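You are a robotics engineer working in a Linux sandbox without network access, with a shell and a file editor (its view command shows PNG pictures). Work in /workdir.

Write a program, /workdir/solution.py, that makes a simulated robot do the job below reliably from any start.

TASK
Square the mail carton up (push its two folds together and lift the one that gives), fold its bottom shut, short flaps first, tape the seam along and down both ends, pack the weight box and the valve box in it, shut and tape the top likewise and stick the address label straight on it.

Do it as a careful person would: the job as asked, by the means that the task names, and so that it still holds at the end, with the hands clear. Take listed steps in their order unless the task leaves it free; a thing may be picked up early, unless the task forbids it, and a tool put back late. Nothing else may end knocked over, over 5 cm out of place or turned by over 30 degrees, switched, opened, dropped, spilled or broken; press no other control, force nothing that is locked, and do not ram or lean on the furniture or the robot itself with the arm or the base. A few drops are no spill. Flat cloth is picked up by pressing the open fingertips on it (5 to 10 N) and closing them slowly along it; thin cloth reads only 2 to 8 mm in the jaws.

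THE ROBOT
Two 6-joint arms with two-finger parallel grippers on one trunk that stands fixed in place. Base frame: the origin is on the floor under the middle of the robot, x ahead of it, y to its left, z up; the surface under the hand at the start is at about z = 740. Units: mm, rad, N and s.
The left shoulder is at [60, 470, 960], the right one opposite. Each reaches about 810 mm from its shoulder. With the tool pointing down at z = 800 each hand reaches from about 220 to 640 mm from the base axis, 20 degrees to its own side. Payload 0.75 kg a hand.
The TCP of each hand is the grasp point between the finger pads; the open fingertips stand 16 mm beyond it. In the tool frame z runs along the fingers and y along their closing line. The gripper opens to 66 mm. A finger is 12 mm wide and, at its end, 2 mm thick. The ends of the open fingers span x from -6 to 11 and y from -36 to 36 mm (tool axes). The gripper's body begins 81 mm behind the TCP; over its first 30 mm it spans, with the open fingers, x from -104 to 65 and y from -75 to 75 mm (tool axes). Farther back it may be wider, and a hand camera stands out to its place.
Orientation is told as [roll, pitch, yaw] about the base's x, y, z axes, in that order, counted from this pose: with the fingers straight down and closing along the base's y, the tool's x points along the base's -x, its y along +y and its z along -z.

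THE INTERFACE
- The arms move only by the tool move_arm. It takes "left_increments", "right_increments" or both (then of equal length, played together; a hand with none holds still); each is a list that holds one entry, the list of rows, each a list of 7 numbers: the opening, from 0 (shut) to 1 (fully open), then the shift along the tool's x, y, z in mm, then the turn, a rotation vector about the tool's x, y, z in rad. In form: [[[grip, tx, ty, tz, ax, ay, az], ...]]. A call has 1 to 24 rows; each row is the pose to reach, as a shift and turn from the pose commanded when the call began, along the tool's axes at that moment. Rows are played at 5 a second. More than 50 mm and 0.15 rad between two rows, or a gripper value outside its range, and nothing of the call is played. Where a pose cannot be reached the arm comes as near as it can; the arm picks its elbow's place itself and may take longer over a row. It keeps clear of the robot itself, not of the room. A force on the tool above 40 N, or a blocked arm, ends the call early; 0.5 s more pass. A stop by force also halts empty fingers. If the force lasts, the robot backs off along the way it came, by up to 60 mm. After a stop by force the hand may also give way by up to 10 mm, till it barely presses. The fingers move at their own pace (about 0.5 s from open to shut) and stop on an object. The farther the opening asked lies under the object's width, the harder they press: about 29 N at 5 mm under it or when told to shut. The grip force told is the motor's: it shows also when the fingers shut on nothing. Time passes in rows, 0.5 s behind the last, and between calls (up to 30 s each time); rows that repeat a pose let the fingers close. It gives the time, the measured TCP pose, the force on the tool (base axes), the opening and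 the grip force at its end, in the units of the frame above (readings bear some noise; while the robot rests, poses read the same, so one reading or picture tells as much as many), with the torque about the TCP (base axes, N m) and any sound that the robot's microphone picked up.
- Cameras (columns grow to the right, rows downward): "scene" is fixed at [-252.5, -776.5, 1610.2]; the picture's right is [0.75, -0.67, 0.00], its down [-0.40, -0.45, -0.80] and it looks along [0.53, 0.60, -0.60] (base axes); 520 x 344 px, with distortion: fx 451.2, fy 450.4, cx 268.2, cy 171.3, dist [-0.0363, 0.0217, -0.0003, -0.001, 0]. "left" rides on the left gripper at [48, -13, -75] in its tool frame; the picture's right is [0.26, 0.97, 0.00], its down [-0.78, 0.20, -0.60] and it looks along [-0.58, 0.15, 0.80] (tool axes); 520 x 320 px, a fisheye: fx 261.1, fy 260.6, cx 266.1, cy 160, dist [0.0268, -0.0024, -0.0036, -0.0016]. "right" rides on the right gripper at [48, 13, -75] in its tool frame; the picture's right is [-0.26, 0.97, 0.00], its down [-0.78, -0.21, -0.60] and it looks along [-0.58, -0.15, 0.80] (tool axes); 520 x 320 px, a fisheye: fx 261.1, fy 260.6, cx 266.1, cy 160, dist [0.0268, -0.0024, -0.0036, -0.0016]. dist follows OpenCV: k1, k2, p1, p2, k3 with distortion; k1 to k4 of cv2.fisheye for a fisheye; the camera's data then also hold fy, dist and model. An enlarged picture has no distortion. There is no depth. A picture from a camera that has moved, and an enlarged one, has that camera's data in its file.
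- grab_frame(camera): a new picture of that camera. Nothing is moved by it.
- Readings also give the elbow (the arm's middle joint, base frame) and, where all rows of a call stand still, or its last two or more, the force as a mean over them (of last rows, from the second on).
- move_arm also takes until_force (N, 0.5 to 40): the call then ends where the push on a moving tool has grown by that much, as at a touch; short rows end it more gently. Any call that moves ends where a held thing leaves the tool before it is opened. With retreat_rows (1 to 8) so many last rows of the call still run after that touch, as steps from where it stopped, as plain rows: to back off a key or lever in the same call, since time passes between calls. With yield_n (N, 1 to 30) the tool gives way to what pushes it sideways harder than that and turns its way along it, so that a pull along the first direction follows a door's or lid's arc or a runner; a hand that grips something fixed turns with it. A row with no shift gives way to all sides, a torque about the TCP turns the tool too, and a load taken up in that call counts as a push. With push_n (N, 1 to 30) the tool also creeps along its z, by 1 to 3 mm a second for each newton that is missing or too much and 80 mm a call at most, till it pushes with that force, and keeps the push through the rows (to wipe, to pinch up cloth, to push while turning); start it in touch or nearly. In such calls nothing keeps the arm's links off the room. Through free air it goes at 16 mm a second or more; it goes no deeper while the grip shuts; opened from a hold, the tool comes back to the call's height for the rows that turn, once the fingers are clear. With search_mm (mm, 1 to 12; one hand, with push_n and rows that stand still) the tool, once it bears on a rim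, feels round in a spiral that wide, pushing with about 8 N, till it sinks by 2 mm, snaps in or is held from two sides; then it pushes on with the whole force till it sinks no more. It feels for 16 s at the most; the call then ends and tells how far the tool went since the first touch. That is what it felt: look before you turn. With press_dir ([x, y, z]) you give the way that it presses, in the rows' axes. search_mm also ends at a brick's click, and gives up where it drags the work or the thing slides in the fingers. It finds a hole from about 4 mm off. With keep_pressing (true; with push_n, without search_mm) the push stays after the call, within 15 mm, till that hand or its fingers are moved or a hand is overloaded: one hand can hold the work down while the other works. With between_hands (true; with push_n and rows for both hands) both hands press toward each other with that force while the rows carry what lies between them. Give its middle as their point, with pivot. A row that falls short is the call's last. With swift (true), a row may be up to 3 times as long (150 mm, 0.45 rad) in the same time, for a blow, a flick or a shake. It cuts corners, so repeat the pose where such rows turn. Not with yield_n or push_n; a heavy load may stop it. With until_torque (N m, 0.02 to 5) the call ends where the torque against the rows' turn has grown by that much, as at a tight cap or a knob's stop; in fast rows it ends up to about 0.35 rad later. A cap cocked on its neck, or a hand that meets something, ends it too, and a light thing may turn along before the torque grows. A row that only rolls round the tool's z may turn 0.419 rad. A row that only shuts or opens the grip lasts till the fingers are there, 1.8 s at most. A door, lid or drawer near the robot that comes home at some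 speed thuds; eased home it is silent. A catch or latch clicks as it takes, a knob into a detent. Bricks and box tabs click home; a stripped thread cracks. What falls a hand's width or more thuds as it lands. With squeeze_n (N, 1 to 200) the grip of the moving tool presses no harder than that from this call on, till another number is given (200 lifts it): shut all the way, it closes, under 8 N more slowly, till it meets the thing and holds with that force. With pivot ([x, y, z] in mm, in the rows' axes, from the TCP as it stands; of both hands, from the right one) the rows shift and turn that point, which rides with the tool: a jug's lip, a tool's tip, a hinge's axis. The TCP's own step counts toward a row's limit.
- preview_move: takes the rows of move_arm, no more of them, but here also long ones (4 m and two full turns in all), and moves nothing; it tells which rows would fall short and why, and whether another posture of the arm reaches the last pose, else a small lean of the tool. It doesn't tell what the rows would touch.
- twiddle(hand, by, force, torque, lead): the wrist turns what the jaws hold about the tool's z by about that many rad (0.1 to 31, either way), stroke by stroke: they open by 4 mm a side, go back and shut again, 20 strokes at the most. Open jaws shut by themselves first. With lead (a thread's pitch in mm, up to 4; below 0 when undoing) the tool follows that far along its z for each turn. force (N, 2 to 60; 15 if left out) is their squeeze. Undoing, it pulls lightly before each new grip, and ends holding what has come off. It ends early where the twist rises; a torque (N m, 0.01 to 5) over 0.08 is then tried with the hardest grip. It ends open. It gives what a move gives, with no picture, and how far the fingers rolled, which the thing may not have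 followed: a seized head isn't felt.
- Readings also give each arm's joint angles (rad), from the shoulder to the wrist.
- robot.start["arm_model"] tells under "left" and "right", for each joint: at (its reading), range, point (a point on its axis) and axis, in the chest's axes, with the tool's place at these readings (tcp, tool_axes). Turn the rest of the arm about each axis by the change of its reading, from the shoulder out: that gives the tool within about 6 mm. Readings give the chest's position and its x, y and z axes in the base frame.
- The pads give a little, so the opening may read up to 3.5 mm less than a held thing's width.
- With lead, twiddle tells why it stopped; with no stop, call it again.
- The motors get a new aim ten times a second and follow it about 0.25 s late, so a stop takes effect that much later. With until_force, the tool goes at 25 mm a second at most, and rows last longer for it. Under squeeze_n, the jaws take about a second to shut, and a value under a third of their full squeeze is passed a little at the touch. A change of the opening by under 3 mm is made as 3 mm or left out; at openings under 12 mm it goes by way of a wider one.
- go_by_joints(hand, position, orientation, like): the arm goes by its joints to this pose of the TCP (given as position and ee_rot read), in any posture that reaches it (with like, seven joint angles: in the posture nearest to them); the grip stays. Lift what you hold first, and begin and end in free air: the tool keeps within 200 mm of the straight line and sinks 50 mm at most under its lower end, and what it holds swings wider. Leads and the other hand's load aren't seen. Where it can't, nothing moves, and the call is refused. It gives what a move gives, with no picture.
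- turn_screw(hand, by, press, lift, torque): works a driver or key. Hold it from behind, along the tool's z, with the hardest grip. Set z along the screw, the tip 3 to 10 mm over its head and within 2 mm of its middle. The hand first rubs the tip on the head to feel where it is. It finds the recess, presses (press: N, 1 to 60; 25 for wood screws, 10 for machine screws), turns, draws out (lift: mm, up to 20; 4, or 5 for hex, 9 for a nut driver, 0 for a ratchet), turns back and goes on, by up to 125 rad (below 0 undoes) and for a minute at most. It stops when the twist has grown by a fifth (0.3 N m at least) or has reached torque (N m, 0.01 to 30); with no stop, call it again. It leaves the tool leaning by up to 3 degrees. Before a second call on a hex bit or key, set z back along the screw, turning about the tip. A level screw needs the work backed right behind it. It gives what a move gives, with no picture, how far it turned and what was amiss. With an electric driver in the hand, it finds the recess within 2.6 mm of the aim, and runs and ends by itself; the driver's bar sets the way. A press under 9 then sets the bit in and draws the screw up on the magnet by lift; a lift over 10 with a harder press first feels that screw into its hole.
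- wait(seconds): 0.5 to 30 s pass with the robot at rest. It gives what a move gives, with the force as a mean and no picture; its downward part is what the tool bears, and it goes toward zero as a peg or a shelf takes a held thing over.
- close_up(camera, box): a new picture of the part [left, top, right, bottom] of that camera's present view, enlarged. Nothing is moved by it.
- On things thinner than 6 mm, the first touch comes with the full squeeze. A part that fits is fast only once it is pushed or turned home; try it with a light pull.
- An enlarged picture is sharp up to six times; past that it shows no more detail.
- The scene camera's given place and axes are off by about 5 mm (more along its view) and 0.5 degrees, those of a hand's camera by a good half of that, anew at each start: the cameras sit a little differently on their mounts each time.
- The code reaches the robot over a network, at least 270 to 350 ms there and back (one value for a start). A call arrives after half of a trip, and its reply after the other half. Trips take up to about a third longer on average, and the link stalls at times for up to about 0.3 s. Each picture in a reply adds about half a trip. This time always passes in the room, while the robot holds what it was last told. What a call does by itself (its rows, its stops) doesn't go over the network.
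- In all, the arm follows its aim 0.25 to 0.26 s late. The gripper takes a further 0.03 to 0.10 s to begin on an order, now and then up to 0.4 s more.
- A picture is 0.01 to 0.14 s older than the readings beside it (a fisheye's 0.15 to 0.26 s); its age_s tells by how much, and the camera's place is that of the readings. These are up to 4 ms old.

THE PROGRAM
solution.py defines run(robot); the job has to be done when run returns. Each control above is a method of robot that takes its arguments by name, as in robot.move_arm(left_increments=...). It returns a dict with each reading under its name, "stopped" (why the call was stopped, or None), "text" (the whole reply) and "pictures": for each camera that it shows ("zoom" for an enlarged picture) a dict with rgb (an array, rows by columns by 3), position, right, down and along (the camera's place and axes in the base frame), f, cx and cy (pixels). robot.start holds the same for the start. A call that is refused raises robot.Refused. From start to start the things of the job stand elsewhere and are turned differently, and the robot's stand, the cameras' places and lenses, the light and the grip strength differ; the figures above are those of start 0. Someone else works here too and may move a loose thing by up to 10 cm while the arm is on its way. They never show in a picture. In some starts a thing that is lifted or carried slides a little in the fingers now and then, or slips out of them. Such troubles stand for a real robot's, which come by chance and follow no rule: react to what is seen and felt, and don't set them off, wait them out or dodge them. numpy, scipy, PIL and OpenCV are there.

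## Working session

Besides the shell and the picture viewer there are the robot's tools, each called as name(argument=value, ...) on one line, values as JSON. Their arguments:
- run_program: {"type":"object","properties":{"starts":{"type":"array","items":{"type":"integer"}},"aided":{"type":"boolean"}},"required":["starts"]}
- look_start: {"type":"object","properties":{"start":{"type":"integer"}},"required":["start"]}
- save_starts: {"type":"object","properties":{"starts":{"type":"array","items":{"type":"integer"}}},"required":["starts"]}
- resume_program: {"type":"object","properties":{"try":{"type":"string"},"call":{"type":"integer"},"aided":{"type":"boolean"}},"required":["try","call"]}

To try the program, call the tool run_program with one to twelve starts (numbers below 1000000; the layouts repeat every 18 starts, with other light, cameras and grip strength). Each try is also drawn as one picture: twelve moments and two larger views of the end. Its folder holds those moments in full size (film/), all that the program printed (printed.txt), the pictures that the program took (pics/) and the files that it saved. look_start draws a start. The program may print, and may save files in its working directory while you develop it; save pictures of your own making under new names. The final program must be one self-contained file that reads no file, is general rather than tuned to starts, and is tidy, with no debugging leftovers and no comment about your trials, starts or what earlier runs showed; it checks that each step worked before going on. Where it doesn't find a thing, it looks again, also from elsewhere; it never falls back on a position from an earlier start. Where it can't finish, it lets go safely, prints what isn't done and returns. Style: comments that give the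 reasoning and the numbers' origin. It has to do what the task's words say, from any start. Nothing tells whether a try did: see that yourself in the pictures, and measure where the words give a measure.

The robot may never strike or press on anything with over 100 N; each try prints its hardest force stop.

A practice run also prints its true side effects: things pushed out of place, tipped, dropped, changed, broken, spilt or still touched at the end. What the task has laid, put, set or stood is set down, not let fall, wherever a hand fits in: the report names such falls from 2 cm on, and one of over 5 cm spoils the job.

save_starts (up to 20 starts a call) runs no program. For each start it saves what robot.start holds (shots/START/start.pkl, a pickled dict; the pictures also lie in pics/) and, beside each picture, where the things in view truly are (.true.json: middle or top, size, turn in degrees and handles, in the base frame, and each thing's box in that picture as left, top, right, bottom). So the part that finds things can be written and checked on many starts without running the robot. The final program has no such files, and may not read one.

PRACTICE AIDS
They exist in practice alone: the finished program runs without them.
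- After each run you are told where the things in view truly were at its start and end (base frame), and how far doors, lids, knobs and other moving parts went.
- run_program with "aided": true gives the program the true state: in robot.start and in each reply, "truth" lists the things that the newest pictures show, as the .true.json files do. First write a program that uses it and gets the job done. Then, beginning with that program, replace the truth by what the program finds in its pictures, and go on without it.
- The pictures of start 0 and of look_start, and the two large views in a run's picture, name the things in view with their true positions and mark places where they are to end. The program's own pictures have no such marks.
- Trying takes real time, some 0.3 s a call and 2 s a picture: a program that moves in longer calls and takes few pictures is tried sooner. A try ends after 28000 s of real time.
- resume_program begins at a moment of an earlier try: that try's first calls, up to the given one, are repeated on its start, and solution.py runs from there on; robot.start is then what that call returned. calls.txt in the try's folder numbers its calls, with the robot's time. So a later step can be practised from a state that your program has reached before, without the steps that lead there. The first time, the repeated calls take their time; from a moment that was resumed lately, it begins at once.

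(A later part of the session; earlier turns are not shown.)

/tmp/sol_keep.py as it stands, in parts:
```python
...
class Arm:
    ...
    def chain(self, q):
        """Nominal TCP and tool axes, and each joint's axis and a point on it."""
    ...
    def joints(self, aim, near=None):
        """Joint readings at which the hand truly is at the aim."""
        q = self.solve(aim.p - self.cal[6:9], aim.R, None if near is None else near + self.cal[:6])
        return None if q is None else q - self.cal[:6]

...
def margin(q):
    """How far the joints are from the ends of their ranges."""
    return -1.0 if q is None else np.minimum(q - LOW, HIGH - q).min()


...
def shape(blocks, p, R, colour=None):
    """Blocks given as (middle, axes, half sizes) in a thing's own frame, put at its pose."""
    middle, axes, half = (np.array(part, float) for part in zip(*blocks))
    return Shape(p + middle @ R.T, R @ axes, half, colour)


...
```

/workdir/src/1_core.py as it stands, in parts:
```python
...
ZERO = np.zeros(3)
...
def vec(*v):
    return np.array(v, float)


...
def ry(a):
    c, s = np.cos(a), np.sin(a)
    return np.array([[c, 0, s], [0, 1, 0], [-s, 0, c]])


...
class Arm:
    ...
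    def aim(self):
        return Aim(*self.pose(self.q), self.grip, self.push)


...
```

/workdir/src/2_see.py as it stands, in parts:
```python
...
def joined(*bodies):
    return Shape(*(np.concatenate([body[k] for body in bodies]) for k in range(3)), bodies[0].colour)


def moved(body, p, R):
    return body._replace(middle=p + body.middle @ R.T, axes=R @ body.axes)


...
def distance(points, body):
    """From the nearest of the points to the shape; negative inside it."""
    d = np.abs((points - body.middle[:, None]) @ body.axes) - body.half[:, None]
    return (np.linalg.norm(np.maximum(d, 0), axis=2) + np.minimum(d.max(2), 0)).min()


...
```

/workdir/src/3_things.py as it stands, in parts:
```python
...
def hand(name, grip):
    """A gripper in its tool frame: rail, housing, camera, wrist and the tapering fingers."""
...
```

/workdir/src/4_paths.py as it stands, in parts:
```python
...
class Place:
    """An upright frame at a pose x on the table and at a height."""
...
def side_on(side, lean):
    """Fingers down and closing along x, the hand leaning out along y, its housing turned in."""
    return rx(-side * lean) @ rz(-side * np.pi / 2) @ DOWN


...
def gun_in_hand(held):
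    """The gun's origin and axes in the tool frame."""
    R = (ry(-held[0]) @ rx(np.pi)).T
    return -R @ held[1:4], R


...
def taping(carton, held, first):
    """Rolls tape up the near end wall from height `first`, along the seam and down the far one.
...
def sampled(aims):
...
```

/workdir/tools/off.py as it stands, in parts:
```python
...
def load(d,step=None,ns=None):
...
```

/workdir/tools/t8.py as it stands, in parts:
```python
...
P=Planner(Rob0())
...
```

```bash
cd /workdir && cat src/dev.py tools/mk.py tools/off.py tools/t7.py tools/t8.py tools/t9.py tools/fake.py tools/last.sh
```

```text
# ======================================================================= development harness
import pickle, base64, traceback, json, zlib, sys, time
np.set_printoptions(precision=1, suppress=True, linewidth=200)
D = np.degrees
def log(*a):
    with open('log.txt', 'a') as f: print(*a, file=f)
def kpose(new):
    P=[];Q=[]
    for k,t in new.items():
        w=k.split()
        if k=='mail carton': P.append(vec(0,0,-86.75)); Q.append(t['centre'])
        elif w[:2]==['mail','carton'] and w[2]!='inside':
            p={'left':vec(0,121.75,0),'right':vec(0,-121.75,0),'front':vec(0,0,-86.75),'back':vec(0,0,86.75)}[w[2]]
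            if w[3]=='wall': P.append(p); Q.append(t['centre'])
            else: P.append(p+vec((47 if p[1] else 51)*(1 if w[3]=='top' else -1),0,0)); Q.append(t['pivot'])
    if 'mail carton' not in new or len(P)<3: return None
    P,Q=np.array(P),np.array(Q); R=Rotation.align_vectors(Q-Q.mean(0),P-P.mean(0))[0].as_matrix()
    return Q.mean(0)-R@P.mean(0),R
class Spy:
    def __init__(s, robot):
        s.robot=robot; s.start=robot.start; s.Refused=robot.Refused; s.job=None; s.n=0; s.truth={}; s.new={}; s.pics=[]; s.pending=None; s.clock=robot.start.get('clock',0); s.see(robot.start); s.lastct=''; s.t0=time.process_time()
    def see(s,r):
        if 'truth' in r: s.new={t['name']:t for t in r['truth']}; s.truth.update(s.new)
    def ct(s):
        n=s.new; o=[]
        if 'mail carton' in n:
            t=n['mail carton']; k=kpose(n); w=[x['now'] for m,x in n.items() if m.endswith('wall') and 'now' in x]
            if k and w and abs(w[0]-90)<15: o.append('K%s y%.0f t%s'%(k[0].round().astype(int),t['yaw']+90,t['tilt']))
            else: o.append(f"C{[int(x) for x in t['centre']]} y{t['yaw']+90:.0f} t{t['tilt']}")
        for k in sorted(n):
            if 'now' in n[k] and 'back wall' not in k and 'right wall' not in k: o.append(''.join(w[0] for w in k.split()[2:])[:2]+f"{n[k]['now']:.0f}")
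        return ' '.join(o)
    def flush(s):
        if not s.pending: return
        name,where,r,hands=s.pending; s.pending=None; o=f"{s.n:3d} {s.clock:5.0f} {where}"
        for h in hands:
            a=s.job.arms[h]; o+=f" {h[0]}{a.p.round().astype(int)} e{(a.p-a.aim.p).round().astype(int)} F{np.round(r[h+'_wrist_force']).astype(int)} g{a.gap}"
        o+=''.join(' '+l for l in r.get('text','').split('\n') if 'heard' in l)
        if r.get('stopped'): o+=' STOPPED '+r['stopped'][:90]
        c=s.ct()
        if c!=s.lastct and c[:1] in ('K','C'): o+=' | '+c; s.lastct=c
        log(' '.join(o.split()).replace('[ ','['))
    def __getattr__(s,name):
        def call(**k):
            s.flush(); fr=[f for f in traceback.extract_stack() if f.filename==run.__code__.co_filename and JOBLINE<f.lineno<DEVLINE]
            r=getattr(s.robot,name)(**k); s.n+=1; s.see(r); s.clock=r.get('clock',s.clock)
            if name in ('grab_frame','close_up'):
                c=k['camera']; a=s.job.arms.get(c); pic=r['pictures']['zoom' if name=='close_up' else c]
                s.pics.append(dict(n=s.n,step=s.step,cam=c,pic={**pic,'rgb':cv2.imencode('.png',np.uint8(pic['rgb']))[1].tobytes()},reply={x:y for x,y in (r if 'left_position' in r else s.last).items() if x not in('pictures','text','truth')},truth=s.new,cal={h:m.cal.copy() for h,m in {**s.job.arms,'scene':s.job.stand}.items()}))
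            if 'left_position' in r: s.last=r
            s.pending=(name,(name[:4]+':'+k.get('camera','')+' ' if name!='move_arm' else '')+'/'.join(f'{f.name}:{f.lineno-JOBLINE}' for f in fr[-2:]),r,[h for h in SIDE if h+'_increments' in k])
            return r
        return call
def state(job):
    d={k:v for k,v in job.__dict__.items() if k not in ('robot','arms','left','right','stand','scene') and not callable(v)}
    return d,{h:dict(a.__dict__) for h,a in job.arms.items()},job.stand.cal
def run(robot):
    spy=Spy(robot); spy.step='init'; spy.last=robot.start; job=Job(spy); spy.job=job; skip=None; marks={}
    if RESUME:
        skip,(d,arms,cal),spy.n=pickle.loads(zlib.decompress(base64.b64decode(RESUME))); job.__dict__.update(d); job.stand.cal=cal
        for h,a in job.arms.items(): a.__dict__.update(arms[h])
        job.take(robot.start)
    if 'HOOK' in globals(): HOOK(job,spy)
    try:
        for i,(name,step) in enumerate(job.steps()):
            if skip is not None and i<skip: continue
            spy.flush(); marks[i]=pickle.dumps((i,state(job),spy.n)); spy.step=name
            if UPTO is not None and i>=UPTO: break
            log('=====',i,name,'cpu %.0f'%(time.process_time()-spy.t0))
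            job.attempt(step) if hasattr(job,'attempt') else step()
        spy.flush(); log('===== END')
    except Exception:
        spy.flush(); log('===== FAILED',''.join(traceback.format_exc().splitlines(True)[-5:]))
    pickle.dump(marks,open('marks.pkl','wb')); pickle.dump(spy.pics,open('views.pkl','wb')); json.dump(spy.truth,open('truth.json','w'))
#!/usr/bin/env python3
"""mk.py final | mk.py [upto=N] [from=TRY:STEP] [hook] : builds solution.py"""
import sys,glob,pickle,base64,zlib,os
src=[open(f).read() for f in sorted(glob.glob('/workdir/src/[1-5]_*.py'))]; main=''.join(src)
a=dict(x.split('=') if '=' in x else (x,1) for x in sys.argv[1:])
if 'final' not in a:
    res=None
    if 'from' in a:
        t,s=a['from'].split(':'); d=glob.glob(f'/workdir/runs/{t}*')[0]; raw=pickle.load(open(d+'/marks.pkl','rb'))[int(s)]; res=base64.b64encode(zlib.compress(raw)).decode()
        print(d.split('/')[-1],'call',pickle.loads(raw)[2])
    main+=open('/workdir/src/dev.py').read()+f"JOBLINE={''.join(src[:4]).count(chr(10))}; DEVLINE={main.count(chr(10))+1}; UPTO={a.get('upto')}; RESUME={res!r}\n"
    main+=open('/workdir/src/hook.py').read() if os.path.exists('/workdir/src/hook.py') else ''
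    if 'exp' in a: main+=open('/workdir/src/exp.py').read()
open('/workdir/solution.py','w').write(main)
"""offline helpers: from off import *"""
import sys,glob,pickle,json,time,numpy as np
exec(compile(''.join(open(f).read() for f in sorted(glob.glob('/workdir/src/[1-5]_*.py'))),'src','exec'))
np.set_printoptions(precision=1,suppress=True,linewidth=200); D=np.degrees
def load(d,step=None,ns=None):
    d=glob.glob(f'/workdir/runs/{d}')[0]; M={'left':Arm('left'),'right':Arm('right'),'scene':Stand()}; V=[]
    for r in pickle.load(open(d+'/views.pkl','rb')):
        if step and r['step']!=step or ns and r['n'] not in ns: continue
        p=dict(r['pic']); p['rgb']=cv2.imdecode(np.frombuffer(p['rgb'],np.uint8),1); m=M[r['cam']]
        if r['cam']!='scene': m.read(r['reply'])
        for h in M: M[h].cal=r['cal'][h].copy()
        v=View(p,m); v.rgb=p['rgb']; v.truth=r['truth']; v.n=r['n']; v.cam=r['cam']; V.append(v)
    return V,M,json.load(open(d+'/truth.json'))
COL={'table':(0,110,110),'card':(190,140,80),'yellow':(255,240,0),'blue':(40,60,255),'red':(255,0,0),'white':(255,255,255)}
def classes(v):
    o=np.zeros_like(v.rgb); o[:]=110; o[v.dark]=30
    for k,c in COL.items(): o[v.mask[k]]=c
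    return o
def overlay(v,bodies=(),colours=()):
    o=v.rgb.copy(); eye,axes=v.place()
    for c in colours:
        uv,ok=v.pixels(eye+v.outline(c)[0]@axes.T*100)
        for p in uv[ok]: o[int(p[1]+.5),int(p[0]+.5)]=(255,0,255)
    for b in bodies:
        e=silhouette(b,eye); uv,ok=v.pixels(eye+edge_planes(b,eye,*e)[0]*100)
        for p in uv[ok]: cv2.circle(o,(int(p[0]+.5),int(p[1]+.5)),1,(0,0,255),-1)
    return o
def mont(ims,cols,sc=1,f='/workdir/pics/m.png'):
    ims=[cv2.resize(np.pad(i,((0,max(0,344-i.shape[0])),(0,max(0,520-i.shape[1])),(0,0)))[:344,:520],None,fx=sc,fy=sc,interpolation=cv2.INTER_AREA) for i in ims]
    ims+=[ims[0]*0]*(-len(ims)%cols); cv2.imwrite(f,np.vstack([np.hstack(ims[i:i+cols]) for i in range(0,len(ims),cols)])[...,::-1])
from fake import *
P=Planner(Rob0()); t0=time.time()
def parts(x,top):
    B,U=Place(x,BOTTOM_UP),Place(x,UPRIGHT)
    if not top: o=turning_over(x,x,float(sys.argv[2])); return {'T':[taping(B,GUN_HELD,5)],'O':[{k:o[k] for k in ('above','near','press','lift')}],'L':[folding_long(B,0)],'S':[folding_short(B)]}
    o=turning_over(x,x,float(sys.argv[2])); return {'T':[taping(U,GUN_HELD,15)],'O':[{k:o[k] for k in ('down','off')}],'L':[folding_long(U,-30)],'S':[folding_short(U)],'P':[spreading(U)],'A':[labelling(U,-42,0)]}
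top=int(sys.argv[1])
for yaws in ((22,28,34),):
    print(*['yaw%d '%yaw+''.join('%5d'%y for y in range(-120,-241,-20)) for yaw in yaws],sep=' |')
    for X in range(460,359,-20):
        L=[]
        for yaw in yaws:
            o=[]
            for y in range(-120,-241,-20):
                r=min((P.judge(p,PLATFORM,-10),k) for k,p in parts(vec(X,y,np.radians(yaw)),top).items()); o.append('%4d%s'%r if r[0]>-10 else '    '+r[1].lower())
            L.append('x=%d '%X+''.join(o))
        print(*L,sep=' |')
from fake import *
P=Planner(Rob0())
def detail(path,name):
    arm=P.arms[name]; o=[]; q=None; allq=[]
    q=P.rehearse(name,aims_of(path,name))[1]; last=None
    for k,leg in path.items():
        if name not in leg: continue
        Q=[]; W=[]
        for a in list(sampled(([last] if last else [])+leg[name])):
            W.append(np.linalg.norm(a.p-200*a.R[:,2]-arm.shoulder)); q2=arm.joints(a,q)
            if q2 is not None: q=q2; Q.append(q)
        last=leg[name][-1]; Q=np.array(Q or [np.full(6,np.nan)]); o.append(f"{k}:{max(W):.0f}/{D(np.abs(Q[:,4]).min()):.0f}/{D(min(margin(q) for q in Q)):.0f}")
    return ' '.join(o)
def parts(x):
    B,U=Place(x,BOTTOM_UP),Place(x,UPRIGHT)
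    return {'tapeB':taping(B,GUN_HELD,5),'tapeU':taping(U,GUN_HELD,15),'over':turning_over(x,x),'longB':folding_long(B,0),'longU':folding_long(U,-30),'shortB':folding_short(B),'shortU':folding_short(U),'spread':spreading(U),'label':labelling(U,-42,0)}
if __name__=='__main__':
  x=vec(*map(float,sys.argv[1:4]))*(1,1,np.pi/180); print('wrist distance (max 606) / |q5| / margin')
  for k,p in parts(x).items():
    for h in SIDE: print(k,h[0],detail(p,h))
from t8 import *
x=vec(*map(float,sys.argv[1:4]))*(1,1,np.pi/180)
for r in (-.5,-.25,0,.15,.3,.5):
    p=turning_over(x,x,r); print(r,[(k,round(P.rehearse('left',p[k]['left'])[0]),round(P.rehearse('left',p[k]['left'],PLATFORM)[0])) for k in p], round(P.rehearse('left',aims_of(p,'left'))[0]))
from off import *
class Rob0:
    def __init__(s): s.start=pickle.load(open('/workdir/shots/3/start.pkl','rb'))
#!/bin/bash
# last.sh [cols scale glob] : log + montage of newest run
d=$(ls -d /workdir/runs/*/ | sort -V | tail -1); echo $d; cat $d/log.txt 2>/dev/null | cut -c1-220; 
rm -f /workdir/pics/m.png; [ -n "$1" ] && /workdir/tools/mont.py /workdir/pics/m.png $1 $2 $(ls $d/pics/${3:-*zoom}.png | grep -v '/000_'); date
```

```bash
cd /workdir && cat steps.py exp.py
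```

```text
TIP=A(0,0,16); SIDE={'left':1,'right':-1}; UP=A(0,0,1)
def cat(*L): return {h:sum((l[h] for l in L),[]) for h in L[0]}
class Stop(Exception): pass
def need(ok):
    if not ok: raise Stop()
def dry(b): return type(b.r).__name__=='Rob'
def st(b,tag):
    K,RK=kpose(b); y=RK[:,1]; log(tag,b.last['clock'],'K',K,'yaw %.1f'%D(np.arctan2(-y[0],y[1])),'X',RK[:,0].round(2).tolist(),b.ct().split(' t',1)[-1][2:])
def stand(b):
    if dry(b): return A(*b.mem['K'][:3]),Rz(b.mem['K'][3])
    b.look(); K,RK=kpose(b); y=RK[:,1]; return K,Rz(np.arctan2(-y[0],y[1]))
def sideon(s,lean): return Rx(-s*lean)@rpy2R([0,0,-s*np.pi/2])
def radial(b,h,P,lean):
    d=P-SH[h]-b.arm[h].base; return Rz(np.arctan2(d[1],d[0]))@Ry(-lean)@R0
def square(b,shift=110):
    c=b.truth['mail carton']; S=Rz(RAD(c['yaw']+90)); C=A(*c['centre'][:2],740); PT={'left':A(-6,0,16),'right':A(2,-33,16)}
    def left(Y,Z,lean=.3): R=S@sideon(1,lean); return (C+S@A(0,Y,Z)-R@PT['left'],R,.6)
    def right(Y,Z,lean=.3): R=S@Rx(lean)@R0; return (C+S@A(0,Y,Z)-R@PT['right'],R,1)
    def at(h): a=b.arm[h]; return S.T@(a.p+a.R@PT[h]-C)
    def sq(tag): log(tag,at('left'),at('right'),'d%.1f'%np.linalg.norm(at('left')-at('right')),b.Rt.F,b.ct()[:27],[t['now'] for k,t in b.new.items() if k.endswith('left wall')])
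    need(b.path(left=[left(130,150)],right=[right(-300,150)]))
    need(b.path(left=[left(130,15)],right=[right(-300,18)],step=20)); b.settle()
    need(b.path(left=[left(126,2)],right=[right(-295,13)],step=5)); b.settle('right',tol=1); sq('low')
    def notch(al,Yl,o,press): a=RAD(al); return right(Yl-237.5-(168-press)*np.cos(a)+o,max(13,6+(168-press)*np.sin(a)))
    def pose(al):
        k=np.clip((al-20)/70,0,1); yl=116-shift*k; ll=.3+.55*k; o=np.interp(al,(8,30,60,90),(14.5,10,5,2))
        return {'left':[left(yl-o,max(2,12*np.sin(ll)-.5),ll)],'right':[notch(al,yl,o,np.interp(al,(20,40,90),(0,6,10)))]}
    need(b.path(**pose(0),step=4)); sq('squeeze')
    need(b.path(**cat(*map(pose,(8,16,23,30,40,50,60,70,80,90))),step=7)); sq(90)
    Yl=116-shift
    need(b.path(right=[notch(95,Yl,2,14)],step=3)); sq('press')
    need(b.path(left=[left(Yl+40,14,.85),left(Yl+50,100,.7),left(250,250,.3)],step=20)); sq('left off')
    need(b.path(right=[notch(al,Yl,0,np.interp(al,(105,134),(12,4))) for al in (100,106,113,120,127,134)],step=10)); sq('over')
    for i in range(2): b.take(b.r.wait(seconds=18))
    need(b.path(right=[notch(al,Yl,0,2) for al in range(130,79,-10)]+[notch(75,Yl,-10,-40)],step=10)); sq('free')
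    b.mem['K']=[*(C+S@A(0,Yl-116,88.5)).tolist(),unrv(S)[2]]
def hands(K,RK,d,u=A(0,0,1),at=A(0,0,20),g=.9,F=0):
    o={}
    for h,s in SIDE.items():
        z=A(0,-s,0); x=-u; R=RK@np.column_stack([x,np.cross(z,x),z])
        o[h]=[(K+RK@(at+A(0,s*(123.5+d),0))-R@TIP,R,g,RK@z*F)]
    return o
def standup(b,P,yaw):
    K,RK=stand(b); K2=A(*P,876); R2=Rz(yaw)@Ry(np.pi/2); b.mem['K']=[*K2.tolist(),yaw]
    w=hands(K+A(0,0,120),RK,20); need(b.jgo(**{h:w[h][0][:3] for h in w}))
    need(b.path(**hands(K,RK,12),step=20)); b.settle()
    need(b.path(**cat(hands(K,RK,0),hands(K,RK,0,F=8)),step=5))
    need(b.path(**hands(K+A(0,0,30),RK,0,F=8),step=10))
    need(b.path(**cat(*[hands(K+(K2-K)*t+A(0,0,30+25*np.sin(np.pi*t)),Rz(unrv(RK)[2]*(1-t)+yaw*t)@Ry(np.pi/2*t),0,F=8) for t in np.linspace(0,1,17)[1:]]))); b.look(); st(b,'turned'); b.show()
    need(b.path(**hands(K2,R2,0,F=8),step=8))
    need(b.path(**hands(K2,R2,25),step=8)); st(b,'released')
def back(b,d,hs=HANDS): need(b.path(**{h:[(b.arm[h].aim[0]-d*b.arm[h].aim[1][:,2],None,None)] for h in hs}))
def short(b,K,S,s,phi,r,lean,g=.6,off=0,up=0,F=0):
    phi=RAD(phi); t=3.5+off; P=K+S@A(0,s*(120-r*np.sin(phi)+t*np.cos(phi)),47+r*np.cos(phi)+t*np.sin(phi)+up)
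    R=S@sideon(s,lean)
    return (P-R@TIP,R,g,S@A(0,-s*F*np.cos(phi),-F*np.sin(phi)))
def long(b,K,S,s,phi,r,Y,off=0,up=0,dx=0,lean=.8,F=0,g=1):
    phi=RAD(phi); t=3.5+off; f=S@A(-s*F*np.cos(phi),0,-F*np.sin(phi))
    u=85-r*np.sin(phi)+t*np.cos(phi); z=51+r*np.cos(phi)+t*np.sin(phi)+up
    if s>0: P=K+S@A(u+35-dx,Y,z+4*np.sin(phi)); R=S@sideon(1,lean); return (P-R@TIP,R,1,f)
    R=S@Rx(lean)@Ry(-.35)@R0; return (K+S@A(-u-4*np.cos(phi),Y,z+4*np.sin(phi))-R@TIP,R,g,f)
def shut(b,p0=0):
    K,S=stand(b); sf=lambda *a,**k:short(b,K,S,*a,**k); lf=lambda *a,**k:long(b,K,S,*a,**k)
    def both(*rows,**k): return {h:[sf(s,p,r,l+(dl if s>0 else 0),F=F,**k) for p,r,l,dl,F in rows] for h,s in SIDE.items()}
    back(b,50); w=both((0,55,.8,0,0),off=70,up=30); need(b.jgo(**{h:w[h][0][:3] for h in w})); need(b.path(**both((0,55,.8,0,0),off=20))); b.settle()
    need(b.path(**both((0,55,.8,0,2),(20,55,.8,0,3),(45,55,.7,.05,4),(70,55,.6,.05,4),(90,52,.5,.05,4),(110,50,.42,.05,4),(130,52,.33,0,4),(147,55,.25,0,4)),step=8)); st(b,'short'); b.show()
    b.take(b.r.wait(seconds=12))
    need(b.path(**both((130,52,.33,0,0),(110,50,.42,.05,0),(80,52,.5,.1,0)),step=10)); need(b.path(**both((80,52,.5,.2,0),up=120))); st(b,'free'); b.mark('shorts')
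    K,S=stand(b)
    need(b.jgo(left=lf(1,p0,62,25,15,60)[:3],right=lf(-1,p0,62,20,20,70,lean=0)[:3]))
    need(b.path(left=[lf(1,p0,62,25,15)],right=[lf(-1,p0,62,20,12,lean=0)])); b.settle()
    for ps in (range(p0,21,10),(30,45),(60,75,90)):
        k=lambda p:np.clip((p-30)/60,0,1)
        need(b.path(left=[lf(1,p,62,25+10*k(p),F=5) for p in ps],right=[lf(-1,p,62,20-60*k(p),F=5,lean=0,g=1-k(p)) for p in ps],step=7)); st(b,ps[-1]); b.show()
    b.zoom(K+A(0,0,50),200); K,S=stand(b)
    need(b.path(left=[lf(1,90,62,35,F=5),lf(1,90,62,35,dx=58,F=5),lf(1,90,62,35,dx=58,F=16)],step=8)); st(b,'straddle'); b.show()
    need(b.path(right=[lf(-1,90,62,-80,up=80,lean=0,g=0)])); st(b,'right off'); b.show(); b.zoom(K+A(0,0,50),200)
def grip(t): return frame(A(np.sin(t),0,-np.cos(t)),A(0,-1,0))
GP0=A(-42,-17.6,2); GP=A(-52.8,-17.9,-9.8); TILT=.87; RT=grip(TILT); RO=A(141,-50.5,0)
def getgun(b):
    t=b.truth['red tape gun']; Rg=Rz(RAD(t['yaw'])); G=A(*t['centre']); b.mem['gun']=[*G.tolist(),RAD(t['yaw'])]
    at=lambda z,g,t=0:(G+Rg@(GP0+A(0,0,z)),Rg@grip(t),g)
    need(b.path(right=[(A(330,-400,1060),None,.9)])); need(b.jgo(right=at(130,.9)))
    need(b.path(right=[at(30,.9)],step=20)); b.settle('right'); need(b.path(right=[at(0,.9)],step=6)); b.show('at gun',['right'])
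    need(b.path(right=[at(0,0)],hold=5,squeeze_n=200)); log('gun gap',b.Rt.gap)
    need(b.path(right=[at(25,0),at(60,0,.25),at(100,0,.5),at(160,0,.7)],step=8,astep=.06)); b.look(); log('lifted',gunerr(b),b.Rt.gap,b.last['right_wrist_torque'])
def gun(K,S,Y,Z,L,f=(0,0),X=0,w=3):
    Rg=gunR(np.pi/2+unrv(S)[2],L); return (K+S@A(X,Y,Z)+Rg@(GP-RO),Rg@RT,0,S@A(0,f[0],f[1]+w))
def gunerr(b):
    t=b.new.get('red tape gun')
    if not t: return 'gun unseen'
    a=b.Rt; Rg=a.R@RT.T; G=a.p-Rg@GP
    return 'gun c%s h%s'%(Rg.T@(A(*t['centre'])-G),Rg.T@(A(*t['handles'][0])-G))
def putgun(b):
    G=A(*b.mem['gun'][:3]); Rg=Rz(b.mem['gun'][3])
    at=lambda z,g,t=0:(G+Rg@(GP0+A(0,0,z)),Rg@grip(t),g)
    need(b.jgo(right=at(190,0,.7)))
    for w in ([at(160,0,.7),at(100,0,.5)],[at(60,0,.25)],[at(25,0)],[at(0,0)]):
        need(b.path(right=w,step=8,astep=.06)); b.look(); t=b.new.get('red tape gun',{}); log('put',t.get('centre'),t.get('yaw'),t.get('tilt'),b.Rt.p-b.Rt.aim[0],b.Rt.gap)
    need(b.path(right=[at(0,.9)],hold=3)); need(b.path(right=[at(140,.9)],step=15)); b.look(); t=b.new.get('red tape gun',{}); log('put',t.get('centre'),t.get('yaw'),t.get('tilt'))
def side(K,S,up,F=0,X=66,Y=60):
    R=S@Ry(.55)@sideon(1,.5); return (K+S@A(X,Y,55+up)-R@TIP,R,0,A(0,0,-F))
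def clamp(K,RK,d,tau=0,psi=(0,0),at=A(15,0,0),g=.9,F=0):
    o={}
    for (h,s),ps in zip(SIDE.items(),psi):
        z=A(0,-s,0); x=Ry(ps)@A(-1,0,0); R=RK@np.column_stack([x,np.cross(z,x),z])@Ry(tau)
        o[h]=[(K+RK@(at+A(0,s*(123.5+d),0))-R@A(-6*np.clip(tau*8,-1,1),0,16),R,g,RK@z*F)]
    return o
def turnover(b,P,yaw):
    K,S=stand(b); y0=unrv(S)[2]; ps=(np.pi-.5,np.pi); at=A(24,0,0)
    def pose(t,up=0,d=0,F=8):
        ph=np.pi*t; RK=Rz(y0+(yaw-y0)*t)@Ry(np.pi/2+ph); zg=740+max((137-at[0])*np.cos(ph)+88*np.sin(ph),-(52.5+at[0])*np.cos(ph)+88*np.sin(ph))+up
        return clamp(A(*(K[:2]*(1-t)+A(*P)*t+A(35*np.sin(ph),0)),zg)-RK@at,RK,d,np.interp(t,(0,.5,1),(0,0,-.27)),ps,at,F=F)
    w=pose(0,90,35,0); need(b.jgo(**{h:w[h][0][:3] for h in w})); log(D(b.L.q),D(b.Rt.q))
    need(b.path(**pose(0,0,14,0),step=20)); b.settle()
    need(b.path(**cat(pose(0,0,0,0),pose(0)),step=5))
    need(b.path(**pose(0,25),step=8)); b.look(); st(b,'lifted'); b.show()
    for ts in np.linspace(0,1,25)[1:].reshape(2,12): need(b.path(**cat(*[pose(t,25+30*np.sin(np.pi*t)**2) for t in ts]))); b.look(); st(b,ts[-1]); b.show(); log(D(b.L.q),D(b.Rt.q))
    need(b.path(**pose(1),step=6)); b.look(); st(b,'down'); b.show()
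    need(b.path(**cat(pose(1,0,0,0),pose(1,0,25,0),pose(1,70,35,0)),step=15)); need(b.jgo(left=(A(330,260,1000),R0,1),right=(A(330,-260,1000),R0,1))); b.zoom(A(*P,800),260); st(b,'released'); b.mem['K']=[*P,792,yaw]
BOXH={'weight box':36,'valve box':40}
def hull(h,g):
    w=33*g; c=-13*SIDE[h]; B=[((-25,-75,-111),(25,75,-81)),((-104,-22,-135),(-25,22,-85)),((25,c-9,-100),(62,c+9,-66)),((-32,-32,-230),(32,32,-111))]
    for z0,z1,x,t in ((16,0,7,5),(0,-15,9,10),(-15,-32,12,17),(-32,-50,15,24),(-50,-81,20,38)): B+=[((-x,w,z1),(x,w+t,z0)),((-x,-w-t,z1),(x,-w,z0))]
    return np.vstack([np.stack(np.meshgrid(*[np.linspace(a,c,int((c-a)/14)+2) for a,c in zip(lo,hi)]),-1).reshape(-1,3) for lo,hi in B])
def dist(P,ob):
    c,yaw,half=ob; d=np.abs((P-c)@Rz(yaw))-half; return (np.linalg.norm(np.maximum(d,0),axis=1)+np.minimum(d.max(1),0)).min()
def obst(b,skip):
    o=[]
    for k,t in b.truth.items():
        if k in ('weight box','valve box','label feeder','address label') and k!=skip: o.append((A(*t['centre']),RAD(t['yaw']),A(*t['size'])/2+A(0,0,8*(k[0]=='a'))))
    return o
def boxpose(P,yaw,h,up,g,G):
    return (P+Rz(yaw)@A(G[0],0,h-3+up),Rz(yaw)@Ry(-G[1])@R0,g)
def pick(b,name,fix=None):
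    b.look(); t=b.truth[name]; P=A(*t['centre'][:2],740); h=BOXH[name]; H=hull('left',1); ob=obst(b,name); best=[]
    for yaw in (RAD(t['yaw']),RAD(t['yaw'])+np.pi):
        if fix and np.cos(yaw)<0: continue
        for G in fix or [(o,p) for o in (0,-15,15,-30,30,-45,45) for p in (.15,.4,-.15,-.4)]:
            p,R,_=boxpose(P,yaw,h,0,1,G); q=ik('left',p,R)
            if q is None or margin(q[0])<.2: continue
            c=min(dist(p+A(0,0,u)+H@R.T,o) for o in ob for u in (0,20,40))
            best.append((min(c,12)-.1*abs(G[0])-6*abs(G[1]-.15)-.5*abs(q[0][5]),c,yaw,G))
    _,c,yaw,G=max(best); log(name,'clear',c,D(yaw),G); b.mem['G']=G; bp=lambda up,g:boxpose(P,yaw,h,up,g,G)
    need(b.jgo(left=bp(120,1))); need(b.path(left=[bp(28,1)],step=20)); b.settle('left')
    need(b.path(left=[bp(0,1)],step=6))
    need(b.path(left=[bp(0,0)],hold=5,squeeze_n=14)); log(name,'gap',b.L.gap,b.last['left_grasp_force']); b.show('',['left'])
    return yaw,P
def put(b,name,P,yaw,over):
    h=BOXH[name]; bp=lambda up,g:boxpose(P,yaw,h,up,g,b.mem['G']); tr=lambda:[b.new.get(name,{}).get(k) for k in ('centre','yaw','tilt')]
    need(b.path(left=[(A(*b.L.aim[0][:2],P[2]+h-3+over),None,0),bp(over,0)],step=25)); b.settle('left'); b.look(); log('over',tr())
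    need(b.path(left=[bp(min(over,15),0)],step=15)); need(b.path(left=[bp(-1,0)],step=4)); b.look(); b.show('put',['left']); log(tr())
    need(b.path(left=[bp(-1,1)],hold=2)); need(b.path(left=[bp(over,1)],step=20))
def spread(b,to=55):
    K,S=stand(b)
    def pose(phi,off=0,up=0,F=0):
        o={}; phi=RAD(phi)
        for h,s in SIDE.items():
            R=S@(Rx(-.45)@R0 if s>0 else Rz(np.pi)@R0); n=A(s*np.cos(phi),0,-np.sin(phi))
            o[h]=[(K+S@(A(s*(86.75+60*np.sin(phi)),0,51+60*np.cos(phi)+up)-n*(1.75+off))-R@A(-6,0,16),R,0 if s>0 else 1,S@n*F)]
        return o
    w=pose(0,8,90); need(b.jgo(**{h:w[h][0][:3] for h in w})); need(b.path(**pose(0,12),step=15)); b.settle()
    need(b.path(**cat(*[pose(p,F=3) for p in range(0,to+1,11)]),step=6)); b.zoom(K+A(0,0,80),260); st(b,'spread'); b.show()
    need(b.path(**cat(pose(to*.5,8),pose(to*.5,8,110)),step=15)); b.look(); st(b,'free')
def pack(b):
    z=743.5
    for n in ('weight box','valve box'):
        K,S=stand(b); pick(b,n,[(0,.15)]); p=b.L.aim[0]; need(b.path(left=[(p+A(0,0,40),None,0),(A(K[0],K[1]+230,975),None,0)],step=20))
        put(b,n,A(*(K+S@A(-7,0,0))[:2],z),unrv(S)[2],938-z); z+=BOXH[n]; b.zoom(K+A(0,0,60),240); st(b,n); need(b.path(left=[(A(K[0],K[1]+250,1000),None,1)]))
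def slide(b,P,yaw):
    K,S=stand(b); y0=unrv(S)[2]; d=A(*P)-K[:2]; head=np.arctan2(d[0],-d[1]); K2=A(*P,K[2])
    pose=lambda K,y,d=0,F=8,up=0:clamp(K+A(0,0,up),Rz(y)@Ry(-np.pi/2),d,.6,(0,0),A(5,0,0),F=F)
    w=pose(K,y0,45,0,90); need(b.jgo(**{h:w[h][0][:3] for h in w})); need(b.path(**pose(K,y0,14,0),step=20)); b.settle()
    need(b.path(**cat(pose(K,y0,0,0),pose(K,y0)),step=5))
    need(b.path(**cat(pose(K,head),pose(K2,head)),step=12,astep=.05)); b.look(); st(b,'slid'); b.show()
    need(b.path(**cat(*[pose(K2,y) for y in np.linspace(head,yaw,8)[1:]]),step=12,astep=.05)); b.look(); st(b,'turned'); b.show()
    need(b.path(**cat(pose(K2,yaw,0,0),pose(K2,yaw,20,0),pose(K2,yaw,50,0,110)),step=15)); b.mem['K']=[*K2.tolist(),yaw]
def tape(b):
    K,S=stand(b); g=lambda *a,**k:gun(K,S,*a,**k); L=-.6
    def go(tag,*w,**k):
        need(b.path(right=list(w),**k)); log(tag,b.last['text'].count('rip,')+b.last['text'].count('rip\n'),'K',S.T@(kpose(b)[0]-K),'ro',S.T@(b.Rt.p-b.Rt.R@RT.T@(GP-RO)-K),b.Rt.gap)
    need(b.jgo(right=g(-200,70,-.2)[:3])); need(b.path(right=[g(-155,5,L)])); b.settle('right')
    go('touch',g(-135.5,5,L),g(-135.5,5,L,(10,0)),step=5)
    go('up',g(-135.5,52,L,(10,0)),step=4)
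    go('corner',g(-135.5,63,L,(6,0)),g(-133,74,L,(2,0)),g(-118,72,L),g(-116,65,-.5,(0,-9)),step=5)
    go('top',g(-40,65,0,(0,-9)),step=8)
    need(b.path(left=[(b.L.aim[0]+A(0,0,25),None,None),side(K,S,25),side(K,S,0),side(K,S,0,14)],step=12))
    go('top',g(112,65,.75,(0,-9)),step=10)
    go('over',g(123,65,.85,(0,-6)),g(134,61,.92,(0,-2)),g(138,48,.95,(0,0)),step=4)
    go('press',g(135.5,48,.95,(-10,0)),step=5)
    go('down',g(135.5,-5,.95,(-10,0)),step=4)
    go('cut',g(135.5,-5,.75,(-7,0)),g(138.5,-5,.62,(-7,0)),g(155,0,.6),g(155,40,.4),g(150,110,.2),step=8)
    need(b.path(left=[side(K,S,0),side(K,S,60)],right=[g(100,130,0),g(-150,130,0)])); b.zoom(K+A(0,0,50),200)
def lab(b,tag):
    t=b.new.get('address label',{}); f=b.new.get('label feeder',{}); log(tag,t.get('centre'),t.get('yaw'),t.get('tilt'),t.get('foot_top_z'),'L',b.L.p,b.L.gap,'R',b.Rt.p,b.Rt.F,b.ct()[20:])
def run(robot):
    b=Bot(robot,CAL3)
    try:
        t=b.truth['address label']; C=A(*t['centre']); S=Rz(RAD(t['yaw']+90)); th=.3
        R=S@frame(A(np.cos(th),0,-np.sin(th)),A(0,0,-1)); E=C+S@A(-57,0,0)
        at=lambda x,z,g:(E+S@A(x,0,z)-R@TIP,R,g)
        need(b.path(left=[(A(330,150,1000),None,.4)],right=[(A(300,-500,1000),None,0)]))
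        need(b.jgo(left=at(-40,60,.4))); need(b.path(left=[at(-20,2,.4)],step=15)); b.settle('left')
        need(b.path(left=[at(19,-3,.4)],step=5))
        need(b.path(left=[at(19,-3,0)],hold=4,squeeze_n=200))
        need(b.path(left=[at(x,z,0) for x,z in ((16,5),(10,15),(0,30),(-20,60),(-60,130))],step=8))
        K,S=stand(b); X=42; Y0=-40; th=.45; Z=60
        R=S@frame(A(0,-np.cos(th),-np.sin(th)),A(0,0,-1))
        at=lambda y,z,g=0:(K+S@A(X,Y0+y,Z+z)-R@TIP,R,g)
        Rr=S@sideon(-1,.5); pr=lambda y,z,F=0:(K+S@A(X,Y0+y,52.7+z)-Rr@TIP,Rr,.5,A(0,0,-F))
        def see(tag): b.zoom(K+S@A(X,Y0+70,70),130); lab(b,tag)
        need(b.path(left=[at(70,110)])); b.settle('left'); see('above'); b.look('left')
        for y,z in ((70,62),(78,50),(88,30),(93,12)):
            need(b.path(left=[at(y,z)],step=5)); see((y,z))
        need(b.jgo(right=pr(19,80)[:3])); need(b.path(right=[pr(19,15),pr(19,0),pr(19,0,8)],step=10)); need(b.path(right=[pr(57,0,8)],left=[at(93,3)],step=6)); see('pressed')
        need(b.path(left=[at(93,8,.2)],hold=2)); see('open')
        need(b.path(left=[at(130,22,.2)],step=5)); see('out')
        need(b.path(left=[at(200,90,.2)],step=15))
        need(b.path(right=[pr(100,0,8)],step=6)); see('wiped')
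        need(b.path(right=[pr(100,0),pr(100,60),(A(330,-500,1000),Rr,.5)])); see('end')
    except Stop: log('stop')
```

```bash
cd /workdir/tools && python3 t8.py 400 -200 28; python3 t8.py 410 -175 32 | head -6; time python3 t7.py 0 -0.3
```

```text
wrist distance (max 606) / |q5| / margin
tapeB l pin:627/32/16 off:636/nan/nan
tapeB r show:458/53/69 near:472/53/53 touch:472/68/53 up:476/68/53 corner:488/70/50 start:470/53/56 along:568/54/31 over:597/95/21 press:597/102/21 down:591/97/24 cut:575/81/25 off:551/67/44
tapeU l pin:611/20/15 off:616/nan/nan
tapeU r show:412/40/66 near:448/40/48 touch:448/61/48 up:440/61/51 corner:449/60/54 start:428/38/62 along:536/38/38 over:573/86/22 press:573/94/22 down:568/90/21 cut:559/67/21 off:499/51/59
over l above:385/64/29 near:414/64/22 press:427/61/20 lift:427/59/20 turn:435/43/24 down:430/43/23 off:430/43/23
over r above:527/116/10 near:527/113/9 press:520/111/9 lift:513/111/10 turn:541/101/10 down:504/100/15 off:514/100/14
longB l above:568/35/32 near:568/28/31 fold:553/23/29 span:549/28/29
longB r above:367/83/43 near:367/77/43 fold:393/71/49 apart:400/71/48 off:462/78/28
longU l above:548/23/26 near:548/19/23 fold:542/12/22 span:537/17/22
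longU r above:280/68/42 near:280/62/38 fold:372/62/38 apart:382/62/42 off:430/68/39
shortB l above:473/34/55 near:491/32/48 fold:596/32/13 back:596/55/13 off:583/55/22
shortB r above:532/102/24 near:532/94/24 fold:506/67/32 back:467/67/47 off:521/79/27
shortU l above:443/20/50 near:468/19/42 fold:585/19/10 back:585/42/10 off:566/42/19
shortU r above:502/90/36 near:502/82/36 fold:480/55/41 back:445/55/41 off:484/67/40
spread l above:560/38/29 near:560/30/27 fold:556/30/21 off:567/30/21
spread r above:390/73/53 near:390/67/53 fold:374/60/43 off:357/60/43
label l above:555/13/19 lay:555/6/19 half:524/7/20 open:524/8/20 out:524/8/21
label r come:420/72/54 press:420/61/51 half:397/58/51 wipe:393/55/51 off:454/55/41
wrist distance (max 606) / |q5| / margin
tapeB l pin:602/29/13 off:612/70/12
tapeB r show:482/54/63 near:498/54/48 touch:498/69/48 up:501/69/52 corner:512/71/49 start:495/54/55 along:573/54/33 over:600/93/19 press:600/100/19 down:595/94/22 cut:579/80/24 off:560/67/45
tapeU l pin:586/17/12 off:592/59/12
tapeU r show:439/41/61 near:475/41/43 touch:475/62/43 up:468/62/47 corner:476/61/49 start:455/38/56 along:541/38/36 over:577/84/21 press:577/92/21 down:572/88/20 cut:563/66/20 off:508/51/59
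over l above:369/67/30 near:398/66/23 press:412/64/22 lift:412/62/22 turn:419/46/26 down:416/46/25 off:416/46/25
yaw22  -120 -140 -160 -180 -200 -220 -240 |yaw28  -120 -140 -160 -180 -200 -220 -240 |yaw34  -120 -140 -160 -180 -200 -220 -240
x=460     t    t    t    l    l    l    l |x=460     t    t    t    s    l    l    l |x=460     o    o    o    o    o    o    l
x=440     t    t    t    t    l    l    l |x=440     t    t    t    t    s    l    l |x=440     t    t    t    t    s    s    s
x=420     t    t    t    t    s    l    l |x=420     t    t    t    t    t    s    l |x=420     t    t  -3O    t    s    s    s
x=400     t    t    t    t    t    s    l |x=400     t    t    t    t    t    s    s |x=400     t    t    o    o    t    s    s
x=380     t    t    t    t    t    t    s |x=380     t    t    t    t    t    t    s |x=380     t    t    o    o    o    s    s
x=360     t    t    t    t    t    t    s |x=360     t    t    t    t    t    t    s |x=360     t    t    o    o    o    t    s
real	0m5.539s
user	0m5.622s
sys	0m0.070s
```

```bash
cd /workdir/tools && cat > t10.py <<'E'
from t8 import *
B=Place(vec(395,-203,.5),BOTTOM_UP); T=taping(B,GUN_HELD,5); o,ax=gun_in_hand(GUN_HELD)
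R_=[a for k in ('start','along','over','press','down','cut') for a in T[k]['right']]
bod=[joined(moved(GUN_BULK,a.p+a.R@o,a.R@ax),moved(hand('right',0.3)[0],a.p,a.R)) for a in sampled(R_)]
arm=P.left
for X,Y,t,l in ((66,60,.55,.5),(66,60,.65,.8),(70,60,.65,.8),(70,60,.75,.8),(70,75,.7,.7),(70,60,.8,.9),(70,40,.8,1.0)):
    a=B.aim(vec(X,Y,FACE+2),ry(t)@side_on(1,l),0); q=arm.joints(a); H=a.p+hand('left',0)[1]@a.R.T
    w=a.p-200*a.R[:,2]
    if q is None: print(X,Y,t,l,'unreach'); continue
    pts=arm.chain(q)[3]; F=np.linspace(pts[2],pts[3],12)
    shut=shape([(ZERO,EYE,(88.5,123.5,FACE))],B.p,B.R)
    print(X,Y,t,l,'d %.0f q5 %.0f m %.0f'%(np.linalg.norm(w-arm.shoulder),D(q[4]),D(margin(q))),'gun %.0f'%min(distance(H,b) for b in bod),'fore %.0f'%min(distance(F,b) for b in bod),'carton %.0f'%distance(H[np.linalg.norm(H-a.p,axis=1)>45],shut))
E
python3 t10.py
```

```text
66 60 0.55 0.5 unreach
66 60 0.65 0.8 d 559 q5 44 m 23 gun 7 fore 82 carton 20
70 60 0.65 0.8 d 560 q5 45 m 23 gun 11 fore 84 carton 22
70 60 0.75 0.8 d 561 q5 47 m 22 gun 20 fore 91 carton 21
70 75 0.7 0.7 d 565 q5 53 m 22 gun 21 fore 94 carton 29
70 60 0.8 0.9 d 544 q5 41 m 24 gun 18 fore 89 carton 14
70 40 0.8 1.0 d 547 q5 35 m 22 gun 11 fore 80 carton 8
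```

```bash
cd /workdir/tools && cat t3.py t4.py t5.py t6.py; grep -h -m3 -r heard ../runs/06[34]*/log.txt | head -5; ls ../runs | tail -30 | tr '\n' ' '; ls ../runs/067_start9; python3 -c "
import pickle;s=pickle.load(open('/workdir/shots/3/start.pkl','rb'));print(s.keys());print(s['text'][:1500])"
```

```text
from off import *
def tru(T,name,dy=0): t=T[name]; return vec(*t['centre'][:2],np.radians(t['yaw']+dy))
if __name__=='__main__':
  for s in range(9):
    V,M,T=load(f'066_start{s}'); c=pickle.load(open(f'/tmp/cal{s}.pkl','rb'))
    def model(x):
        M['left'].cal,M['right'].cal,M['scene'].cal=x[:15],x[15:30],x[30:36]; e=x[51:]
        b=flat(x[36:39]); h=b.half.copy(); m=b.middle.copy()
        h[:,1]+=e[0]; k=np.arange(12)%3>0; h[k,2]+=e[1]; m[:,2]+=e[2]
        G=[((-87.5+e[7],-17.6+e[8],e[9]),EYE,(65.5+e[10],12+e[11],14+e[12]))]+[((37+e[13],10+e[14],24+e[15]),rz(a),(37+e[16],7.4,.5)) for a in np.arange(8)*np.pi/8]
        return [Shape(m,b.axes,h,'warm')]+[block(Box(B.colour,B.size+vec(e[3],e[3],e[4])),x[39+3*i:42+3*i]) for i,B in enumerate(BOXES.values())]+[block(Box('white',LABEL.size+vec(e[5],e[5],0)),x[45:48],814.5+e[6]),shape(G,vec(*x[48:50],GUN_Z),rz(x[50]),'red')]
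    pr=np.r_[np.zeros(36),tru(T,'mail carton',90),tru(T,'weight box'),tru(T,'valve box'),tru(T,'address label',90),tru(T,'red tape gun'),np.zeros(17)]
    st=pr.copy(); st[:36]=c[3:]
    f=fit(V,model,pr,np.r_[Arm.SPREAD,Arm.SPREAD,Stand.SPREAD,[.3,.3,.005]*5,[3]*17],st,gates=(12,8,5,3,3,3))
    x=f.x; print(s,f.points,'L',x[6:9],x[12:15],'R',x[21:24],x[27:30],'carton',x[51:54],'box',x[54:56],'lab',x[56:58],'gun',x[58:64],x[64:68])
from off import *
from t3 import tru
FL={'left':np.zeros(4),'right':np.zeros(4)}; _g={}
def G(arm,q):
    k=q.tobytes()
    if k not in _g:
        _,R,axes,points=arm.chain(q); hand=points[3]+90*R[:,2]-15*R[:,0]; ms=((.8,hand),(.6,points[3]),(.9,points[2]))
        _g[k]=vec(0,*[-axes[j]@np.cross(sum(m*(c-points[j]) for m,c in (ms if j<3 else ms[:1])),UP)*9.81e-3 for j in (1,2,3,4)],0)
    return _g[k]
def pose(self,q):
    p,R=self.chain(q+self.cal[:6]+G(self,q)*np.r_[0,FL[self.name],0])[:2]; return p+self.cal[6:9],R
Arm.pose=pose
for s in range(9):
    V,M,T=load(f'066_start{s}'); c=pickle.load(open(f'/tmp/cal{s}.pkl','rb'))
    def model(x):
        M['left'].cal,M['right'].cal,M['scene'].cal=x[:15],x[15:30],x[30:36]; FL['left']=FL['right']=x[48:52]
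        b=flat(x[36:39]); h=b.half.copy(); m=b.middle.copy(); h[:,1]-=.4; m[:,2]-=.4
        return [Shape(m,b.axes,h,'warm')]+[block(Box(B.colour,B.size-vec(.7,.7,3.3)),x[39+3*i:42+3*i]) for i,B in enumerate(BOXES.values())]+[block(Box('white',LABEL.size+vec(3,3,0)),x[45:48],813)]
    pr=np.r_[np.zeros(36),tru(T,'mail carton',90),tru(T,'weight box'),tru(T,'valve box'),tru(T,'address label',90),np.zeros(4)]
    st=pr.copy(); st[:36]=c[3:]
    f=fit(V,model,pr,np.r_[Arm.SPREAD,Arm.SPREAD,Stand.SPREAD,[.3,.3,.005]*4,.004,.006,.02,.02],st,gates=(12,8,5,3,3,3))
    x=f.x; print(s,f.points,'L',x[6:9],x[12:15],'R',x[21:24],x[27:30],'flex',x[48:]*1000,f.sigma[48:]*1000)
from off import *
from t2 import setup
ims=[]
for s in range(9):
    V,M,T,x,g=setup(s); P=np.column_stack([PLAN.reshape(-1,2),np.full(PLAN.size//2,TABLE)])
    tb=votes(V,'table',TABLE); 
    other=sum(np.float32(v.shows(~v.mask['table']&~v.dark,P)) for v in V).reshape(tb.shape)
    im=np.dstack([np.clip(other*60,0,255),np.clip(tb*60,0,255),np.clip(tb*255,0,255)]).astype(np.uint8)
    im[::25]//=2; im[:,::25]//=2
    ims.append(np.pad(im[::-1,::-1],((0,4),(0,4),(0,0)),constant_values=255))
cv2.imwrite('/workdir/pics/m.png',np.vstack([np.hstack(ims[i:i+3]) for i in range(0,9,3)])[...,::-1])
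from off import *
from t2 import setup
for s in range(9):
    V,M,T,x,g=setup(s); o=f'{s}'
    G=np.array([(a,b,0) for a in np.linspace(-.7,.7,7) for b in np.linspace(-.7,.7,5)])
    for cam in M:
        for n,P in (('V',vec(*g('valve box')[:2],778)+(G*(55,26,0))@rz(g('valve box')[2]).T),('C',vec(*x[:2],748)+(G*(130,110,0))@rz(x[2]).T)):
            H=[]
            for v in V:
                if v.cam!=cam: continue
                uv,ok=v.pixels(P); u,w=(uv[ok]+.5).astype(int).T; k=~v.dark[w,u]; H.append(v.hue[w[k],u[k]])
            H=np.vstack(H)
            if len(H)>10: o+=f' {cam[0]}{n} gr%.2f bg %.2f..%.2f'%(np.median(H[:,0]),*np.percentile(H[:,1],[10,90]))
    print(o)
SOUND ['heard: rip, snap, rip']
SOUND ['heard: snap, rip, rip']
SOUND ['heard: rip']
055_start3 056_start3 057_start3 058_start3 059_start3 060_start3 061_start3 062_start3 063_start3 064_start3 065_start3 066_start0 066_start1 066_start2 066_start3 066_start4 066_start5 066_start6 066_start7 066_start8 067_start10 067_start11 067_start12 067_start13 067_start14 067_start15 067_start16 067_start17 067_start9 068_start3 calls.txt
film
film.png
log.txt
marks.pkl
pics
printed.txt
solution.py
truth.json
views.pkl
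dict_keys(['stopped', 'text', 'clock', 'left_position', 'left_ee_rot', 'left_wrist_force', 'left_wrist_torque', 'left_finger_gap', 'left_grasp_force', 'left_joint angles', 'left_elbow', 'right_position', 'right_ee_rot', 'right_wrist_force', 'right_wrist_torque', 'right_finger_gap', 'right_grasp_force', 'right_joint angles', 'right_elbow', 'chest position', 'chest axes', 'pictures', 'arm_model'])
clock: 0.0
left_position: [324.8, 141.5, 1024.8]
left_ee_rot: [0.01, 0.009, 0.0]
left_wrist_force: [1.3, 0.0, -0.3]
left_wrist_torque: [0.03, 0.01, -0.05]
left_finger_gap: 66.1
left_grasp_force: 0.1
left_joint angles: [0.892, 0.225, 0.0, 1.395, 0.0, 1.536, 0.892]
left_elbow: [138.9, 372.8, 1239.2]
right_position: [274.8, -92.7, 1068.3]
right_ee_rot: [-0.014, 0.009, 0.0]
right_wrist_force: [0.0, 0.5, -0.8]
right_wrist_torque: [0.01, -0.02, 0.03]
right_finger_gap: 66.1
right_grasp_force: 0.0
right_joint angles: [1.052, 0.279, 0.0, 1.171, 0.0, 1.709, 1.052]
right_elbow: [129.1, -347.9, 1232.1]
chest position: [-0.0, -0.0, 960.0]
chest axes: [[1.0, -0.0002, 0.0], [0.0002, 1.0, 0.0], [0.0, 0.0, 1.0]]
```

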